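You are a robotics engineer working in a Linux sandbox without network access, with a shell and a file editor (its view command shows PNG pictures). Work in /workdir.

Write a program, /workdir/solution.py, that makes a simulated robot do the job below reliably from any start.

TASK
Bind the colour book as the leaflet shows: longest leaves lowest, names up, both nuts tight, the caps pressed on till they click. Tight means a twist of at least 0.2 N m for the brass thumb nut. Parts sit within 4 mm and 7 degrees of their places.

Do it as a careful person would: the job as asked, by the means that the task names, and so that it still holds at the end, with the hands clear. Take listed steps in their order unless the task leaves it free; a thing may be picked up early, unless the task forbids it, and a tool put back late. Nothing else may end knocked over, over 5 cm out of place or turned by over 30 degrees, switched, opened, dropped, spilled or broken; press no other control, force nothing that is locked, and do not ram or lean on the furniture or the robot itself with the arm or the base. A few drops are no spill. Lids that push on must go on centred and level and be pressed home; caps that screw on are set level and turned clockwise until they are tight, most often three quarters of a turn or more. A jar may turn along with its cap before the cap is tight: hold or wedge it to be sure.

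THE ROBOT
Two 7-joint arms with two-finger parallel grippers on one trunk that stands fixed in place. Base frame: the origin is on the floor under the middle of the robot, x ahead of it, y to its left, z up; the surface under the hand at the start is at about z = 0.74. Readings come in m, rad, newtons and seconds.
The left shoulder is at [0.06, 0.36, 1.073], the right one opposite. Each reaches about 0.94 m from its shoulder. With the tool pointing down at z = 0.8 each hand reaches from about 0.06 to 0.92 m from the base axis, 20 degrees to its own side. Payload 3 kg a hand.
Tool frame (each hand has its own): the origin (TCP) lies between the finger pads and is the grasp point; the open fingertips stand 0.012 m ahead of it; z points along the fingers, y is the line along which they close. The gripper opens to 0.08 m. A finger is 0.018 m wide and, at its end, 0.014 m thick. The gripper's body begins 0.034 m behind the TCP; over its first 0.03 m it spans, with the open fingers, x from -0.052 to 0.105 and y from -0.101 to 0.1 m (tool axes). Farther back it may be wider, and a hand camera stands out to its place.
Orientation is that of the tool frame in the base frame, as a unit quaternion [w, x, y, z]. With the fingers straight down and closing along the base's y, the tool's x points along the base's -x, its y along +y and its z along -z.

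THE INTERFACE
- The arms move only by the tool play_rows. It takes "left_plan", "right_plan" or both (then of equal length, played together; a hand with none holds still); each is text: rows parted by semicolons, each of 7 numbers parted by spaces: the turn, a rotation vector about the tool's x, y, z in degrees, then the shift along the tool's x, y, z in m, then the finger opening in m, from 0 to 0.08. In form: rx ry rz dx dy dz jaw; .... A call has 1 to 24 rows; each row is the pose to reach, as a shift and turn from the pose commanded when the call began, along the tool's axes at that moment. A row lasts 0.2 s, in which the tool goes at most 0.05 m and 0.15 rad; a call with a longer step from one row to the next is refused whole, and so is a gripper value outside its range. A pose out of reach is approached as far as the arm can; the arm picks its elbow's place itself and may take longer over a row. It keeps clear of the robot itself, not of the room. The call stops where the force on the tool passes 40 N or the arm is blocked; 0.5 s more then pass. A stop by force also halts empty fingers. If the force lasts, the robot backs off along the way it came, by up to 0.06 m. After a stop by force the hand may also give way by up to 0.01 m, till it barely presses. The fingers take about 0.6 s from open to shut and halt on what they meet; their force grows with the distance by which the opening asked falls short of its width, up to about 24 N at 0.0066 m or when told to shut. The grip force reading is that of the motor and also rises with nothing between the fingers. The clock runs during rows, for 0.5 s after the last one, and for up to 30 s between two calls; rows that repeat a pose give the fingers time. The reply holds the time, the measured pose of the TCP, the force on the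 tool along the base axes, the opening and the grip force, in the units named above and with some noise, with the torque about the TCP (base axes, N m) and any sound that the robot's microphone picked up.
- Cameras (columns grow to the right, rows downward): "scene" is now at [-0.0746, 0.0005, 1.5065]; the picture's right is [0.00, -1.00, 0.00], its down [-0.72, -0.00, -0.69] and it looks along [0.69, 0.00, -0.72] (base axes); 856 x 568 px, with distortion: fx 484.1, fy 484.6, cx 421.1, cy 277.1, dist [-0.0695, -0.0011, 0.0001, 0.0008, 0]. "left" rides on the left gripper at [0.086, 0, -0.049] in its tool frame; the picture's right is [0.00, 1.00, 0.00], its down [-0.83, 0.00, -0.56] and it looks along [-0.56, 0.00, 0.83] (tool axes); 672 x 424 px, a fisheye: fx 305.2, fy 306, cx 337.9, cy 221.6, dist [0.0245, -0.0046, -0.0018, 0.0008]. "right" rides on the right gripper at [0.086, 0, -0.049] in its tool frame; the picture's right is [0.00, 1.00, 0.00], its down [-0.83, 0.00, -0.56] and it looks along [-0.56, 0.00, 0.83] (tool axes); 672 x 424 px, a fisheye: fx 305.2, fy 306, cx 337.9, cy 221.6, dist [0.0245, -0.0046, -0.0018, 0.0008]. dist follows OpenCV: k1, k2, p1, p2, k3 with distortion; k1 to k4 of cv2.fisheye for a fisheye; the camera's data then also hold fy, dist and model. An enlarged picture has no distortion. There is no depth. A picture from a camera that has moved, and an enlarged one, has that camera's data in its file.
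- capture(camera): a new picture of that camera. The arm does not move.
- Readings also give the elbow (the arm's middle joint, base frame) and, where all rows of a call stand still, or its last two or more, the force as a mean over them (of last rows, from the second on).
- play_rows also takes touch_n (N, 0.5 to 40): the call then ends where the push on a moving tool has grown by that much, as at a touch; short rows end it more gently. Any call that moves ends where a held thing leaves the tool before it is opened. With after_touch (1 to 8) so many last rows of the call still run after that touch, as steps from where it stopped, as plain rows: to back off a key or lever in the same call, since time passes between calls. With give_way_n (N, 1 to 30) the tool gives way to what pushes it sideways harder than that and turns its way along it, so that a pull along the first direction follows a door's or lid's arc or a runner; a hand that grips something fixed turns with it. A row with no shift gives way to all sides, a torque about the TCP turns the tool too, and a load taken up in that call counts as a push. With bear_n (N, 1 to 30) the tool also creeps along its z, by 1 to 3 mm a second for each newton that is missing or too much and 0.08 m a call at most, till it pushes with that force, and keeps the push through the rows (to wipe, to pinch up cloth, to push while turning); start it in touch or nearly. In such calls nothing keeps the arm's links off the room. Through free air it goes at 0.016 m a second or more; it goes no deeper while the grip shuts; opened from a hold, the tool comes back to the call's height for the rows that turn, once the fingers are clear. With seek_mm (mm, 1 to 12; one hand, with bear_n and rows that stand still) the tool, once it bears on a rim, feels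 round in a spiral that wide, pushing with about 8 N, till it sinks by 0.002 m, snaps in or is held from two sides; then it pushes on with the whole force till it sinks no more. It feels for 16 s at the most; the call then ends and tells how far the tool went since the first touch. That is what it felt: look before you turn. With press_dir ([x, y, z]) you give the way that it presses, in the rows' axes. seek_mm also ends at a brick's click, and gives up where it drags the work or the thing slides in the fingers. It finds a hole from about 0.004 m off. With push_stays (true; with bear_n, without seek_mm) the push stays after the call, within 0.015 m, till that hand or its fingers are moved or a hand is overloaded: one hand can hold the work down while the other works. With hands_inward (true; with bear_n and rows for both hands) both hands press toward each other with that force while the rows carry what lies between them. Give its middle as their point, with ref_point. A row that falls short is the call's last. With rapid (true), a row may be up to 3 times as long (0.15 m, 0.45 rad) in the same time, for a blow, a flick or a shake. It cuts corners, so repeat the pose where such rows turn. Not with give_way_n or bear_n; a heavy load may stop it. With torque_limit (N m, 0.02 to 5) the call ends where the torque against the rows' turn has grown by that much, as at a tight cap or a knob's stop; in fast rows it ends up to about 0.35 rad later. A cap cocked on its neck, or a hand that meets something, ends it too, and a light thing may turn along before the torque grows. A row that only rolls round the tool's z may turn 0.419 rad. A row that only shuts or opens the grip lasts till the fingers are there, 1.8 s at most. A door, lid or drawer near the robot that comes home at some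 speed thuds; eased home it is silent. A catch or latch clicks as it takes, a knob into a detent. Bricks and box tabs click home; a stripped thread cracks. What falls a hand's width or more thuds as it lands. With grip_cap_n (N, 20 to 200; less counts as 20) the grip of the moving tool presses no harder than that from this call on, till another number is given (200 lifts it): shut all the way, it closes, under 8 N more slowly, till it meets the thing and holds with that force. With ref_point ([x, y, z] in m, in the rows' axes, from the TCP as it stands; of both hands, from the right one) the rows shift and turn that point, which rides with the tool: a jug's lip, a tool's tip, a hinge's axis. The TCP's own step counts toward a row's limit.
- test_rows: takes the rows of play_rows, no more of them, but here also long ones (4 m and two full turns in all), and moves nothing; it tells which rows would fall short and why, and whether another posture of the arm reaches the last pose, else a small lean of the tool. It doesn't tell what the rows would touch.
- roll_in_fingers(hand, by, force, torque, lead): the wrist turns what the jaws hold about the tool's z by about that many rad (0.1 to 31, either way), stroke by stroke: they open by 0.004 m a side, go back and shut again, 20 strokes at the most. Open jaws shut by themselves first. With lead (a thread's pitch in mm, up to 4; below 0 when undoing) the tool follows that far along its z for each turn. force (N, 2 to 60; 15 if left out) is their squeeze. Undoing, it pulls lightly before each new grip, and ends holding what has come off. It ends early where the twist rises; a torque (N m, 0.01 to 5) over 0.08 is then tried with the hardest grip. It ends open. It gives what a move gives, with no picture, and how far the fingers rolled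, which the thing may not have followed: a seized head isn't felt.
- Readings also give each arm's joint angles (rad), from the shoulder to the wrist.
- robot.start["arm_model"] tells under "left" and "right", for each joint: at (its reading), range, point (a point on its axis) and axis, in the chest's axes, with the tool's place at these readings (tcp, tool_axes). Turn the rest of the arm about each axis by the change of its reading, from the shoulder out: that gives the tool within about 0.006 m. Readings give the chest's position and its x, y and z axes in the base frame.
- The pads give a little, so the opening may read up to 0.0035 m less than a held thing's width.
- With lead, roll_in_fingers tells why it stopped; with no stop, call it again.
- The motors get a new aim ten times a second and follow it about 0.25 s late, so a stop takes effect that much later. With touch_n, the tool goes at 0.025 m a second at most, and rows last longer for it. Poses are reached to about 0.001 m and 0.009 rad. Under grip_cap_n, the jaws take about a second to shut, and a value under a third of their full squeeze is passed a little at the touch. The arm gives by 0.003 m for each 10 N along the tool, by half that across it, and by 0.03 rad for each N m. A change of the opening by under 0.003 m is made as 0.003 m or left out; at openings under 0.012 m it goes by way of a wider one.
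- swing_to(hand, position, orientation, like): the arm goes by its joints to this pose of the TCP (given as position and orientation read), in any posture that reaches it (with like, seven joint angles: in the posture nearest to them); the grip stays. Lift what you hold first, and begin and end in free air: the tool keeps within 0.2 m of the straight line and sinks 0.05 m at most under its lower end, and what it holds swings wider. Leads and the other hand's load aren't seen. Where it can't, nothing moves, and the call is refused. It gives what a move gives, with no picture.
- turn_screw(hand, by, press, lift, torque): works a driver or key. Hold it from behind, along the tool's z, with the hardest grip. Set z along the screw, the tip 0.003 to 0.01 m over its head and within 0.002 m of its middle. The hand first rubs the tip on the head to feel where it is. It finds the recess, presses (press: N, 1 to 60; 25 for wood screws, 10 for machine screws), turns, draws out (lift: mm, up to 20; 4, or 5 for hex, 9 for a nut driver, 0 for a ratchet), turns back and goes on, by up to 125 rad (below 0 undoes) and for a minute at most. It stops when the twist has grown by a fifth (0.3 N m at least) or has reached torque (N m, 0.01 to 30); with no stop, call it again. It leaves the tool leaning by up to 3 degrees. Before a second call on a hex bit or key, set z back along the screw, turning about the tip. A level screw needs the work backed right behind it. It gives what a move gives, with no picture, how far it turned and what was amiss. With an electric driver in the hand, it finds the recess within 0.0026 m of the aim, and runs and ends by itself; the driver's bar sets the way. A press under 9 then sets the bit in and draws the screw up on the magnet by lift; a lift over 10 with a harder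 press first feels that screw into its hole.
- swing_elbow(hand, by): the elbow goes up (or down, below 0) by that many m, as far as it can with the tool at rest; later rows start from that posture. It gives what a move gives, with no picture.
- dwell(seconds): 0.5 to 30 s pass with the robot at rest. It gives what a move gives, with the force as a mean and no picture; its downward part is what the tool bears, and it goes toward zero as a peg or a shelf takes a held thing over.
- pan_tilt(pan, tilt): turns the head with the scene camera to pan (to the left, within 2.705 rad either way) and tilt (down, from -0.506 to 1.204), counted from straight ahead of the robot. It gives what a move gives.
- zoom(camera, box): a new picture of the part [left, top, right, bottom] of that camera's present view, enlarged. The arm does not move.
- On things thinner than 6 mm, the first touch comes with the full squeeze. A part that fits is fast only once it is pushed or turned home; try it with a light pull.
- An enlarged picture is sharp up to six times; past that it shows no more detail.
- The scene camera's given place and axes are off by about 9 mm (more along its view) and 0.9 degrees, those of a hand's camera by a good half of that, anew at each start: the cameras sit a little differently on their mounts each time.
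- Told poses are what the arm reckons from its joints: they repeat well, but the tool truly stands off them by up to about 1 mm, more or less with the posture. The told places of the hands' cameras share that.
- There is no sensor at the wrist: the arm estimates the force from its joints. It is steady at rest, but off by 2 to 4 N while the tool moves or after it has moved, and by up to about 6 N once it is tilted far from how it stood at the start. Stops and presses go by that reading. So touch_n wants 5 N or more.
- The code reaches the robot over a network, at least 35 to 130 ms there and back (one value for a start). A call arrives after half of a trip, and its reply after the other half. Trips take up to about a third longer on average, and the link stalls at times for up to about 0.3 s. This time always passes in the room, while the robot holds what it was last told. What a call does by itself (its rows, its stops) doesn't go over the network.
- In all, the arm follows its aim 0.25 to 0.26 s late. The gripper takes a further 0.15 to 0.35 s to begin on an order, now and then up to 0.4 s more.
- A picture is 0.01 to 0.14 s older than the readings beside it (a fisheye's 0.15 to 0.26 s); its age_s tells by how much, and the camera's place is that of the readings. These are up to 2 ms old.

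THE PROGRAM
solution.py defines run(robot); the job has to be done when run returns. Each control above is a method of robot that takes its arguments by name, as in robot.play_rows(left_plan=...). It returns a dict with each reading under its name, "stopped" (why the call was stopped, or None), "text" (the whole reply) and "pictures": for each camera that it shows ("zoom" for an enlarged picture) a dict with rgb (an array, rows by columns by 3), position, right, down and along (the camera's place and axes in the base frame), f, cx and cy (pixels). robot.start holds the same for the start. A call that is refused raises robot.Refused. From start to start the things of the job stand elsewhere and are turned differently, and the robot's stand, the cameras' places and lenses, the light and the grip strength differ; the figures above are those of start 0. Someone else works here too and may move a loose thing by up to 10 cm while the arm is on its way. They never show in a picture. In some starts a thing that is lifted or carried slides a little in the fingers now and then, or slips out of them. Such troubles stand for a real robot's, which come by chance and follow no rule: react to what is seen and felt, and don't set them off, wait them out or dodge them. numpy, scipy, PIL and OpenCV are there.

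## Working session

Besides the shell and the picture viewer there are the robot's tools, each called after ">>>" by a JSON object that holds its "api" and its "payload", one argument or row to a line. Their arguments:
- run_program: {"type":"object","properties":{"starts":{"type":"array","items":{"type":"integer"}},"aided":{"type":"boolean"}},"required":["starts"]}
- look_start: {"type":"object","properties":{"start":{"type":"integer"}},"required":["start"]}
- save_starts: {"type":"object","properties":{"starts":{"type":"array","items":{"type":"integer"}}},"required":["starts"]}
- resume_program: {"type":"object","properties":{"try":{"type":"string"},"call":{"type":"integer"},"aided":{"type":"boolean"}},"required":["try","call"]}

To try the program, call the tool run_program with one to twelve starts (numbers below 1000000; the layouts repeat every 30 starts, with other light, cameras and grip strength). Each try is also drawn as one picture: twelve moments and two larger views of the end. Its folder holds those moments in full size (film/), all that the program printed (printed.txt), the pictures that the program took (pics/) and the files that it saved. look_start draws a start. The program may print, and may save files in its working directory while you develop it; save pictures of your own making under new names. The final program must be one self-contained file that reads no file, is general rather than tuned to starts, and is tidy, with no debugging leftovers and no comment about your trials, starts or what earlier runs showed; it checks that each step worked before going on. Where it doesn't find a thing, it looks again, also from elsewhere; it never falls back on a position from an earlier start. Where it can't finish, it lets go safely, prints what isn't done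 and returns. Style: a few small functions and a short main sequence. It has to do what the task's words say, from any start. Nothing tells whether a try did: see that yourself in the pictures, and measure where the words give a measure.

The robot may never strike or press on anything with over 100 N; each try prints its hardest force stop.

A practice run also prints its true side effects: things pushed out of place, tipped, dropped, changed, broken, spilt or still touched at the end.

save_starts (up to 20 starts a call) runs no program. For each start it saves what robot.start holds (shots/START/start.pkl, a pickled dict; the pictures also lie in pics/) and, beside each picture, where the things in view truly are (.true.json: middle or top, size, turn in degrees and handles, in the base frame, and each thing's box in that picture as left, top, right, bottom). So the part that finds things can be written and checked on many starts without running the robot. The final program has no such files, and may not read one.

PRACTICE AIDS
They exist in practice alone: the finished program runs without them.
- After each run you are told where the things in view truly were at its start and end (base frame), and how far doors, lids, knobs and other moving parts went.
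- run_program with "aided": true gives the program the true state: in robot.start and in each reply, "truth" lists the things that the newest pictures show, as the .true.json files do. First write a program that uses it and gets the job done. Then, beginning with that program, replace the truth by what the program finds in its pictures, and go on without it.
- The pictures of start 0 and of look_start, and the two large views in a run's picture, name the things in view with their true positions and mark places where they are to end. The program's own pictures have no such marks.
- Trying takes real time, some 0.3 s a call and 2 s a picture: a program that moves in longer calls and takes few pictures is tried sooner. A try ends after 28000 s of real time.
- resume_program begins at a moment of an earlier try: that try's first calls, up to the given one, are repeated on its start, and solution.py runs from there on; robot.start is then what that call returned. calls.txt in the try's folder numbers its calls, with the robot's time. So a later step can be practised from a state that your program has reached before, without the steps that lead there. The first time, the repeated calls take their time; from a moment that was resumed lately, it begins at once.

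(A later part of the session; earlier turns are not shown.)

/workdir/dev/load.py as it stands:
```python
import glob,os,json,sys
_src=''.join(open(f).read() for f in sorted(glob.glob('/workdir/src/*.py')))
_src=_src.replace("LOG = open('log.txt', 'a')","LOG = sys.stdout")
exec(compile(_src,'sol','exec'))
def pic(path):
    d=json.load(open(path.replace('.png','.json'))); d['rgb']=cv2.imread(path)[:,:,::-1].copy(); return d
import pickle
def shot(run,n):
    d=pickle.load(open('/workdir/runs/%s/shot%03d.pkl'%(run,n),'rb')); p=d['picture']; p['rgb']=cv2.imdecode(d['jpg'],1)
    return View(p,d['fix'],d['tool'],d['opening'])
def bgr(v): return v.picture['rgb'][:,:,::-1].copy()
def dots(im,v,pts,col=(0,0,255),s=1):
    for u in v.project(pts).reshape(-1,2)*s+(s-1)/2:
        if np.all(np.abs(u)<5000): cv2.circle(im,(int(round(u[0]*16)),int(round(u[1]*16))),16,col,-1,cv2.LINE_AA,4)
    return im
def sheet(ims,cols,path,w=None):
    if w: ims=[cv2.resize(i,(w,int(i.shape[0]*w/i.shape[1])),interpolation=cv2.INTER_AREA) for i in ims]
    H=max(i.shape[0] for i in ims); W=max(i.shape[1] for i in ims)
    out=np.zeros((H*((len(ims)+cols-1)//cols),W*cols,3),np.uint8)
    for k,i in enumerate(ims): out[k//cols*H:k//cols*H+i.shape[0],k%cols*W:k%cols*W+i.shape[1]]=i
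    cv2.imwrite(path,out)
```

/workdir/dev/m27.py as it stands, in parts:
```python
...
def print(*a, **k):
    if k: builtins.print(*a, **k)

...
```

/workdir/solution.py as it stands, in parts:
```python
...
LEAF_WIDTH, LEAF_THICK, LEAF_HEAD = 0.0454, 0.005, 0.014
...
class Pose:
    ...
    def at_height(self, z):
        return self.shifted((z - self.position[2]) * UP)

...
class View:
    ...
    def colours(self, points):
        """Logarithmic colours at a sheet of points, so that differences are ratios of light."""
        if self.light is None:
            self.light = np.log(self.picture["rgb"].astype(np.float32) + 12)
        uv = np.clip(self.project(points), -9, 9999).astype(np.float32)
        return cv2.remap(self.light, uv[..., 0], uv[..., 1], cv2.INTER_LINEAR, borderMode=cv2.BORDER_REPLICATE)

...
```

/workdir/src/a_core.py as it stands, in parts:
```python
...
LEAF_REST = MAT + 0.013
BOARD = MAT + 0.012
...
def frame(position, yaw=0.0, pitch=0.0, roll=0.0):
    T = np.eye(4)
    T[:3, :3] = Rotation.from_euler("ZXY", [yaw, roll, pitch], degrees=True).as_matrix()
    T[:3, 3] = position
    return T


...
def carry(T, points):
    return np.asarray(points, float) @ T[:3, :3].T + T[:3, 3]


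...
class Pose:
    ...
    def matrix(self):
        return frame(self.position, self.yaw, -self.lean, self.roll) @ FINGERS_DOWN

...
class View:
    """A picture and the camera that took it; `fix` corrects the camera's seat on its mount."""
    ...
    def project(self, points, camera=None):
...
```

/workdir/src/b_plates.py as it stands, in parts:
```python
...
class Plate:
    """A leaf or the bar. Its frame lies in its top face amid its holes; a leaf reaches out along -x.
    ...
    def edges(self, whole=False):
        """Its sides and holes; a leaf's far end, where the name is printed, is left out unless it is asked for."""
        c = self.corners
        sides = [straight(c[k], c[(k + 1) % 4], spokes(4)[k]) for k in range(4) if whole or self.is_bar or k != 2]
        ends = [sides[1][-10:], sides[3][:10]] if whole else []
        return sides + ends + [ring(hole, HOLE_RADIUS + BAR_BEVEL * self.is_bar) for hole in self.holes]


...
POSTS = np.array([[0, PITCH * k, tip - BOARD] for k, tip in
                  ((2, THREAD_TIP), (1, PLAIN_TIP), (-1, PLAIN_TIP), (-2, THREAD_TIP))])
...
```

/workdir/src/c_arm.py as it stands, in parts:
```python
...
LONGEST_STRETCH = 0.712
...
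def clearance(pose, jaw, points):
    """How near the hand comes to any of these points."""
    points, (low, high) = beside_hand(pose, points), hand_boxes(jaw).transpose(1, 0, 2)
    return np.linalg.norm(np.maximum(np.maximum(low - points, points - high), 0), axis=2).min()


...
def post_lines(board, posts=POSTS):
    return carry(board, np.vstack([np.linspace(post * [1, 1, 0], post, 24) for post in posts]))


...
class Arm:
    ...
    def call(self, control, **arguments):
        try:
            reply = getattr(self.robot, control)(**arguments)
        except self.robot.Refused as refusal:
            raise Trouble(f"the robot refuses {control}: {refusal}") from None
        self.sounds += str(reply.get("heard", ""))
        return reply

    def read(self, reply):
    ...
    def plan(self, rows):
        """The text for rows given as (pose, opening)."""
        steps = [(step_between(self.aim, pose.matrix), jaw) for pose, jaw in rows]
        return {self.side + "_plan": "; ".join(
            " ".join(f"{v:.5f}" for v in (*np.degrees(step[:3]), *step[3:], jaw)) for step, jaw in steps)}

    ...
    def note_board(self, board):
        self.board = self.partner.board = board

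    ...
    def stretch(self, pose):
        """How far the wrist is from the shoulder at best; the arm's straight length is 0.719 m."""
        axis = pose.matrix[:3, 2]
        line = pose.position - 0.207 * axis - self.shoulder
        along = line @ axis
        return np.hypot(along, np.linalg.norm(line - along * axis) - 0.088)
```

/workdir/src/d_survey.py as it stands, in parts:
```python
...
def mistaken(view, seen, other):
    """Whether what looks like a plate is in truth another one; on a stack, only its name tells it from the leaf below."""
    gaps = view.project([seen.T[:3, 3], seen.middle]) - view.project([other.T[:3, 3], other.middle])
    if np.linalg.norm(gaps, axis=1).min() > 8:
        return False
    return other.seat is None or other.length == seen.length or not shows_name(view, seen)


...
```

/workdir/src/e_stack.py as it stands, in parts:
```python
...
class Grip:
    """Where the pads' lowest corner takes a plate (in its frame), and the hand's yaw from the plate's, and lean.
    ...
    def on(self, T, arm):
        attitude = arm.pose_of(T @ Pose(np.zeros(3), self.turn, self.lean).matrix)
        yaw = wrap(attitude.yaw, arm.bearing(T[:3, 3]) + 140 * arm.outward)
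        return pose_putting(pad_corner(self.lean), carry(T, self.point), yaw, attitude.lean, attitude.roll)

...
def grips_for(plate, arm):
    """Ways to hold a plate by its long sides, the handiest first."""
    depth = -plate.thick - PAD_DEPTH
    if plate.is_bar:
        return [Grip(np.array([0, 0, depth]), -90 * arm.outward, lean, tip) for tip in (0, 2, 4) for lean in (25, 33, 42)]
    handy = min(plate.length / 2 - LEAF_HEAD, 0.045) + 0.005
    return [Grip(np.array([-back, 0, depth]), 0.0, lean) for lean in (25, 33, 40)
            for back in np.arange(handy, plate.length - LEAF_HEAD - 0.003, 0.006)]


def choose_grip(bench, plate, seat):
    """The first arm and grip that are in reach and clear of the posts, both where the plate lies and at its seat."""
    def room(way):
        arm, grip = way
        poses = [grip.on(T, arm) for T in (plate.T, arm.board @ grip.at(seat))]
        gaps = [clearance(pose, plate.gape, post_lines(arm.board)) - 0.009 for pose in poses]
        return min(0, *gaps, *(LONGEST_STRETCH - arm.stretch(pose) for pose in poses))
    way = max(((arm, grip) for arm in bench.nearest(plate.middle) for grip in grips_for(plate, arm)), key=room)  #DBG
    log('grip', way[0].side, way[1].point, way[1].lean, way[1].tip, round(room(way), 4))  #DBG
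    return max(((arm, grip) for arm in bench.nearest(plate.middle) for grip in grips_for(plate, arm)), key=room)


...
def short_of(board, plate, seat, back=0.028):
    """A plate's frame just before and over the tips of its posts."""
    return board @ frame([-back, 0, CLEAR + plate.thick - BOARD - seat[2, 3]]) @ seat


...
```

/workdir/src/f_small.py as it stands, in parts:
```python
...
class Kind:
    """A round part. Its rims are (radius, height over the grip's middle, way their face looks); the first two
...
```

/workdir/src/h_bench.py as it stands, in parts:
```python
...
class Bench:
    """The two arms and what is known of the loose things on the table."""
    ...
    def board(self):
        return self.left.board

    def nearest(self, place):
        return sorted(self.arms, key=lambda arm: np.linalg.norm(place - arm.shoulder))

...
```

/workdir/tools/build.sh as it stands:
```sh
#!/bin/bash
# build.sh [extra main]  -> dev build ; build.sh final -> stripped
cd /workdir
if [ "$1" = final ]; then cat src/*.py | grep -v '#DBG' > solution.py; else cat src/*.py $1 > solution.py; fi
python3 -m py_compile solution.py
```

```bash
cd /workdir && cat > /tmp/g.py <<'E'
exec(open('/workdir/dev/load.py').read())
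class R: pass
r=R(); r.start=pickle.load(open('/workdir/shots/3/start.pkl','rb'))
for bx,by in ((.7817,-.0808),(.78,.12),(.832,.07)):
    b=Bench(r); board=frame([bx,by,BOARD]); b.left.note_board(board)
    leaf=Plate(.111,frame([bx+.0622,by+.1303,LEAF_REST])); seat=frame([0,.036,.02])
    arm=b.left
    print(bx,by)
    for g in grips_for(leaf,arm):
        poses=[g.on(T,arm) for T in (leaf.T,board@seat)]
        gaps=[clearance(p,leaf.gape,post_lines(board)) for p in poses]
        p=g.on(short_of(board,leaf,seat),arm)
        uv=View(arm.lens).project(carry(board,POSTS[:2]+[.003,0,0]),p.matrix@arm.mount)
        if min(gaps)>0.003: print('  ',g.lean,round(g.point[0],4),np.round(gaps,4),[round(arm.stretch(q),3) for q in poses],uv[:,1].round())
E
python3 /tmp/g.py; grep -a -A12 "grip left \[-0.0825" runs/063_start4[0456]/log.txt | grep -a -E "^runs.*    l " | cut -c1-170 | head -12
```

```text
0.7817 -0.0808
   25 -0.0765 [0.0043 0.044 ] [np.float64(0.632), np.float64(0.622)] [39. 41.]
   25 -0.0825 [0.0103 0.0465] [np.float64(0.627), np.float64(0.617)] [24. 26.]
   25 -0.0885 [0.0163 0.0491] [np.float64(0.622), np.float64(0.612)] [ 9. 12.]
   33 -0.0705 [0.0063 0.0531] [np.float64(0.623), np.float64(0.613)] [72. 74.]
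   33 -0.0765 [0.0123 0.0563] [np.float64(0.618), np.float64(0.608)] [58. 61.]
   33 -0.0825 [0.0183 0.0596] [np.float64(0.613), np.float64(0.603)] [45. 48.]
   33 -0.0885 [0.0243 0.0629] [np.float64(0.608), np.float64(0.598)] [33. 36.]
   40 -0.0645 [0.0073 0.0539] [np.float64(0.62), np.float64(0.608)] [100. 102.]
   40 -0.0705 [0.0133 0.0596] [np.float64(0.615), np.float64(0.604)] [88. 90.]
   40 -0.0765 [0.0193 0.0654] [np.float64(0.61), np.float64(0.599)] [76. 78.]
   40 -0.0825 [0.0253 0.0709] [np.float64(0.605), np.float64(0.594)] [64. 67.]
   40 -0.0885 [0.0313 0.0748] [np.float64(0.599), np.float64(0.589)] [54. 56.]
0.78 0.12
   25 -0.0765 [0.0043 0.044 ] [np.float64(0.571), np.float64(0.531)] [39. 41.]
   25 -0.0825 [0.0103 0.0465] [np.float64(0.566), np.float64(0.525)] [24. 26.]
   25 -0.0885 [0.0163 0.0491] [np.float64(0.56), np.float64(0.52)] [ 9. 12.]
   33 -0.0705 [0.0063 0.0531] [np.float64(0.564), np.float64(0.522)] [72. 74.]
   33 -0.0765 [0.0123 0.0563] [np.float64(0.558), np.float64(0.517)] [58. 61.]
   33 -0.0825 [0.0183 0.0596] [np.float64(0.552), np.float64(0.512)] [45. 48.]
   33 -0.0885 [0.0243 0.0629] [np.float64(0.547), np.float64(0.506)] [33. 36.]
   40 -0.0645 [0.0073 0.0539] [np.float64(0.562), np.float64(0.52)] [100. 102.]
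   40 -0.0705 [0.0133 0.0596] [np.float64(0.556), np.float64(0.514)] [88. 90.]
   40 -0.0765 [0.0193 0.0654] [np.float64(0.551), np.float64(0.509)] [76. 78.]
   40 -0.0825 [0.0253 0.0709] [np.float64(0.545), np.float64(0.504)] [64. 67.]
   40 -0.0885 [0.0313 0.0748] [np.float64(0.54), np.float64(0.498)] [54. 56.]
0.832 0.07
   25 -0.0765 [0.0043 0.044 ] [np.float64(0.63), np.float64(0.595)] [39. 41.]
   25 -0.0825 [0.0103 0.0465] [np.float64(0.624), np.float64(0.59)] [24. 26.]
   25 -0.0885 [0.0163 0.0491] [np.float64(0.619), np.float64(0.584)] [ 9. 12.]
   33 -0.0705 [0.0063 0.0531] [np.float64(0.621), np.float64(0.586)] [72. 74.]
   33 -0.0765 [0.0123 0.0563] [np.float64(0.616), np.float64(0.581)] [58. 61.]
   33 -0.0825 [0.0183 0.0596] [np.float64(0.61), np.float64(0.575)] [45. 48.]
   33 -0.0885 [0.0243 0.0629] [np.float64(0.605), np.float64(0.57)] [33. 36.]
   40 -0.0645 [0.0073 0.0539] [np.float64(0.619), np.float64(0.582)] [100. 102.]
   40 -0.0705 [0.0133 0.0596] [np.float64(0.613), np.float64(0.577)] [88. 90.]
   40 -0.0765 [0.0193 0.0654] [np.float64(0.608), np.float64(0.572)] [76. 78.]
   40 -0.0825 [0.0253 0.0709] [np.float64(0.602), np.float64(0.567)] [64. 67.]
   40 -0.0885 [0.0313 0.0748] [np.float64(0.597), np.float64(0.561)] [54. 56.]
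runs/063_start40/log.txt-    l 7 err [0.2 0.5 0.5] -0.1 0.1 at [0.7646 0.1001 0.8415] 0 25 0.1 f [-0.5  0.6 -0.9] w 0.059 0.0 j [ 0.7  0.8 -0.4  1.7  0.3  0.3 -2.9] 288.2
runs/063_start40/log.txt-    l 5 err [ 0.2 -0.2 -0.3] -0.1 0.1 at [0.7646 0.0994 0.7946] 0 25 0.1 f [-0.6  0.7  0. ] w 0.059 0.1 j [ 0.7  0.9 -0.4  1.6  0.3  0.2 -2.9] 28
runs/063_start40/log.txt-    l 4 err [-0.2  0.3 -0.3] 0.1 0.1 at [0.7638 0.0993 0.7835] 0 25 -0.4 f [-0.8  1.7 -0.6] w 0.059 0.1 j [ 0.7  0.9 -0.3  1.6  0.3  0.2 -2.9] 29
runs/063_start40/log.txt-    l 4 err [-0.1 -0.2  0.2] 0.1 0.1 at [0.7639 0.0988 0.77  ] 0 25 -0.4 f [-0.1  1.2 -0.3] w 0.059 0.1 j [ 0.7  1.  -0.3  1.6  0.3  0.2 -2.9] 29
runs/063_start40/log.txt-    l 2 err [-0.1 -0.4  0.1] 0.2 0.1 at [0.7639 0.0986 0.7699] 0 25 -0.0 f [-0.4  1.8 -0.9] w 0.0449 40.5 j [ 0.7  1.  -0.3  1.6  0.3  0.2 -2.9] 
runs/063_start40/log.txt-    l 4 err [-0.3  0.1 -0.2] 0.2 0.1 at [0.7637 0.0991 0.7957] 0 25 -0.0 f [ 0.1  0.7 -0.3] w 0.0449 40.5 j [ 0.7  0.9 -0.4  1.6  0.3  0.2 -2.9] 
runs/063_start40/log.txt-    l 8 err [ 0.1 -0.2 -0.1] 0.1 -0.1 at [0.5683 0.0989 0.7958] 0 25 -0.0 f [-0.2  0.2 -0.8] w 0.0449 39.6 j [ 1.   0.6 -0.4  2.3  0.3 -0.1 -2.8]
runs/063_start40/log.txt-    l 6 err [-0.6 -0.3  0.1] 0.1 -0.1 at [0.5674 0.0053 0.796 ] 0 25 -0.0 f [ 0.3  1.5 -0.2] w 0.0449 40.0 j [ 1.3  0.7 -0.6  2.1  0.4  0.1 -2.7]
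runs/063_start40/log.txt-    l 6 err [-0.2 -0.1  0.2] 0.1 -0.1 at [0.6733 0.0053 0.8386] 0 25 -0.0 f [-0.3  1.6  0.1] w 0.0449 40.6 j [ 1.1  0.8 -0.5  1.8  0.3  0.3 -2.7]
runs/063_start44/log.txt-    l 7 err [-0.4  0.4  0. ] -0.2 0.2 at [0.7645 0.1504 0.841 ] 0 25 0.0 f [ 1.8 -1.3  0.3] w 0.0592 0.0 j [ 0.7  0.8 -0.4  1.7  0.4  0.3 -3.1] 2
runs/063_start44/log.txt-    l 5 err [0.1 0.4 0.1] -0.2 0.2 at [0.765  0.1504 0.794 ] 0 25 0.0 f [ 0.7 -1.   0.3] w 0.0592 0.1 j [ 0.7  0.9 -0.4  1.7  0.4  0.2 -3.1] 294.
runs/063_start44/log.txt-    l 4 err [0.  0.4 0. ] -0.1 -0.2 at [0.7642 0.1496 0.7831] 0 25 0.0 f [ 1.2  1.2 -0.1] w 0.0592 0.0 j [ 0.6  0.9 -0.3  1.7  0.4  0.2 -3.1] 295
```

```bash
cd /workdir && python3 - <<'E'
import re
p='src/e_stack.py'; s=open(p).read()
old='''    """Ways to hold a plate by its long sides, the handiest first."""
'''
new='''    """Ways to hold a plate by its long sides, the handiest first, none so far back that its posts are out of sight."""
'''
assert old in s; s=s.replace(old,new)
old='''            for back in np.arange(handy, plate.length - LEAF_HEAD - 0.003, 0.006)]
'''
new='''            for back in np.arange(handy, min(plate.length - LEAF_HEAD - 0.003, 0.029 + 0.002 * lean), 0.006)]
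'''
assert old in s; s=s.replace(old,new)
open(p,'w').write(s)
E
tools/build.sh final; awk 'length>120{print FILENAME": "FNR": "length}' solution.py; wc -l solution.py; python3 -m pyflakes solution.py 2>&1 | head; python3 - <<'E'
import ast,re,collections
s=open('/workdir/solution.py').read(); t=ast.parse(s)
words=collections.Counter(re.findall(r'\w+',s))
for n in ast.walk(t):
    if isinstance(n,(ast.FunctionDef,ast.ClassDef)) and words[n.name]<2: print('unused',n.name)
    if isinstance(n,ast.Name) and isinstance(n.ctx,ast.Store) and words[n.id]<2: print('unused var',n.id)
    if isinstance(n,ast.Attribute) and isinstance(n.ctx,ast.Store) and words[n.attr]<2: print('unused attr',n.attr)
    if isinstance(n,ast.FunctionDef):
        body=ast.dump(ast.Module(n.body,[]))
        for a in n.args.args:
            if a.arg!='self' and "id='%s'"%a.arg not in body: print('unused arg',n.name,a.arg)
        if n.end_lineno-n.lineno>28: print('long',n.name,n.end_lineno-n.lineno)
import pickle,glob
for k in range(20):
    st=pickle.load(open('/workdir/shots/%d/start.pkl'%k,'rb')); p=st['pictures']['left']; print(round(p['cy']),round(p['fy']),end=' | ')
E
```

```text
solution.py: 444: 122
solution.py: 599: 122
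solution.py: 677: 126
solution.py: 877: 122
solution.py: 894: 125
solution.py: 972: 122
solution.py: 1126: 127
solution.py: 1212: 125
solution.py: 1282: 122
solution.py: 1770: 127
1811 solution.py
python3.13: No module named pyflakes
unused attr moment
222 306 | 222 306 | 222 306 | 222 306 | 222 306 | 222 306 | 222 306 | 222 306 | 222 306 | 222 306 | 222 306 | 222 306 | 222 306 | 222 306 | 222 306 | 222 306 | 222 306 | 222 306 | 222 306 | 222 306 | 
```

```bash
cd /workdir && awk 'length>120{print FNR": "$0}' solution.py; grep -n "moment" src/*.py | grep -v DBG
```

```text
444:         inner, outer = (view.colours((edges[:, :3] + k * step * edges[:, 3:]) @ turns.inv().as_matrix() + places[:, None])
599:         return "would fall short" not in self.call("test_rows", **self.plan([(pose, self.jaw) for pose in poses]))["text"]
677:         if all(clearance(pose, self.width, obstacles) > gap and self.stretch(pose) < LONGEST_STRETCH + 0.002 for pose in way):
877:     """Whether what looks like a plate is in truth another one; on a stack, only its name tells it from the leaf below."""
894:     found = [seen for seen in found if seen and seen.fit > 0.88 and not any(mistaken(view, seen, other) for other in others)]
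972:         return [Grip(np.array([0, 0, depth]), -90 * arm.outward, lean, tip) for tip in (0, 2, 4) for lean in (25, 33, 42)]
1126:     """Take a leaf by its far end, hang its head behind its first rest and lever it over that, so that it turns in the pads."""
1212: NUT = Kind("nut", ((0.0127, 0.005, 1), (0.0127, -0.005, -1), (0.0075, -0.010, -1), (0.0036, 0.005, 1), (0.0036, -0.010, -1)),
1282:         pieces.append((middles + heights * axes + side * aside, axes + 0 * heights, np.abs(facing + 0 * heights.T) < 0.9))
1770:                 self.mishap = min((arm.pose for arm in self.arms), key=lambda pose: pose.position[2]).at_height(BOARD).position
src/c_arm.py:87:        self.moment = np.array(reply[self.side + "_moment"])
```

```bash
cd /workdir && cp -r src /tmp/src_before_tidy && python3 - <<'E'
def sub(p,old,new):
    s=open(p).read(); assert s.count(old)==1,(p,old); open(p,'w').write(s.replace(old,new))
sub('src/b_plates.py','''        inner, outer = (view.colours((edges[:, :3] + k * step * edges[:, 3:]) @ turns.inv().as_matrix() + places[:, None])
                        for k in (-0.001, 0.001))
''','''        inner, outer = (view.colours((edges[:, :3] + k * step * edges[:, 3:]) @ turns.inv().as_matrix()
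                                     + places[:, None]) for k in (-0.001, 0.001))
''')
sub('src/c_arm.py','''        return "would fall short" not in self.call("test_rows", **self.plan([(pose, self.jaw) for pose in poses]))["text"]
''','''        reply = self.call("test_rows", **self.plan([(pose, self.jaw) for pose in poses]))
        return "would fall short" not in reply["text"]
''')
sub('src/c_arm.py','''        if all(clearance(pose, self.width, obstacles) > gap and self.stretch(pose) < LONGEST_STRETCH + 0.002 for pose in way):
''','''        if all(clearance(pose, self.width, obstacles) > gap and self.stretch(pose) < LONGEST_STRETCH + 0.002
               for pose in way):
''')
sub('src/c_arm.py','''        self.moment = np.array(reply[self.side + "_moment"])
''','''        self.moment = np.array(reply[self.side + "_moment"])  #DBG
''')
sub('src/d_survey.py','''"""Whether what looks like a plate is in truth another one; on a stack, only its name tells it from the leaf below."""''',
 '''"""Whether what looks like a plate is another one; on a stack, only its name tells it from the leaf below."""''')
sub('src/d_survey.py','''    found = [seen for seen in found if seen and seen.fit > 0.88 and not any(mistaken(view, seen, other) for other in others)]
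''','''    found = [seen for seen in found
             if seen and seen.fit > 0.88 and not any(mistaken(view, seen, other) for other in others)]
''')
sub('src/e_stack.py','''        return [Grip(np.array([0, 0, depth]), -90 * arm.outward, lean, tip) for tip in (0, 2, 4) for lean in (25, 33, 42)]
''','''        return [Grip(np.array([0, 0, depth]), -90 * arm.outward, lean, tip)
                for tip in (0, 2, 4) for lean in (25, 33, 42)]
''')
sub('src/e_stack.py','''"""Take a leaf by its far end, hang its head behind its first rest and lever it over that, so that it turns in the pads."""''',
 '''"""Take a leaf by its far end, hang its head behind its first rest and lever it over that, turning in the pads."""''')
sub('src/f_small.py','''NUT = Kind("nut", ((0.0127, 0.005, 1), (0.0127, -0.005, -1), (0.0075, -0.010, -1), (0.0036, 0.005, 1), (0.0036, -0.010, -1)),
           brassiness, (-0.004, 0, 0.008), (0, 0, 0.008))
''','''NUT = Kind("nut", ((0.0127, 0.005, 1), (0.0127, -0.005, -1), (0.0075, -0.010, -1), (0.0036, 0.005, 1),
                   (0.0036, -0.010, -1)), brassiness, (-0.004, 0, 0.008), (0, 0, 0.008))
''')
sub('src/f_small.py','''        pieces.append((middles + heights * axes + side * aside, axes + 0 * heights, np.abs(facing + 0 * heights.T) < 0.9))
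''','''        seen = np.abs(facing + 0 * heights.T) < 0.9
        pieces.append((middles + heights * axes + side * aside, axes + 0 * heights, seen))
''')
sub('src/h_bench.py','''                self.mishap = min((arm.pose for arm in self.arms), key=lambda pose: pose.position[2]).at_height(BOARD).position
''','''                lower = min(self.arms, key=lambda arm: arm.pose.position[2])
                self.mishap = lower.pose.at_height(BOARD).position
''')
sub('src/e_stack.py','''    way = max(((arm, grip) for arm in bench.nearest(plate.middle) for grip in grips_for(plate, arm)), key=room)  #DBG
''','''
    way = max(((arm, grip) for arm in bench.nearest(plate.middle) for grip in grips_for(plate, arm)), key=room)  #DBG
''')
E
tools/build.sh final; awk 'length>120{print FNR": "$0}' solution.py; tools/build.sh; cat src/i_main.py
```

```text
def run(robot):
    bench, stages = Bench(robot), [stack_leaves, lay_bar, screw_nuts_on, press_caps_on]
    try:
        while stages:
            stages[0](bench)
            stages.pop(0)
        print("The book is bound.")
    except Trouble as trouble:
        print(f"Not done, as {trouble}:", ", ".join(stage.__name__.replace("_", " ") for stage in stages))
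    bench.stand_clear()
```

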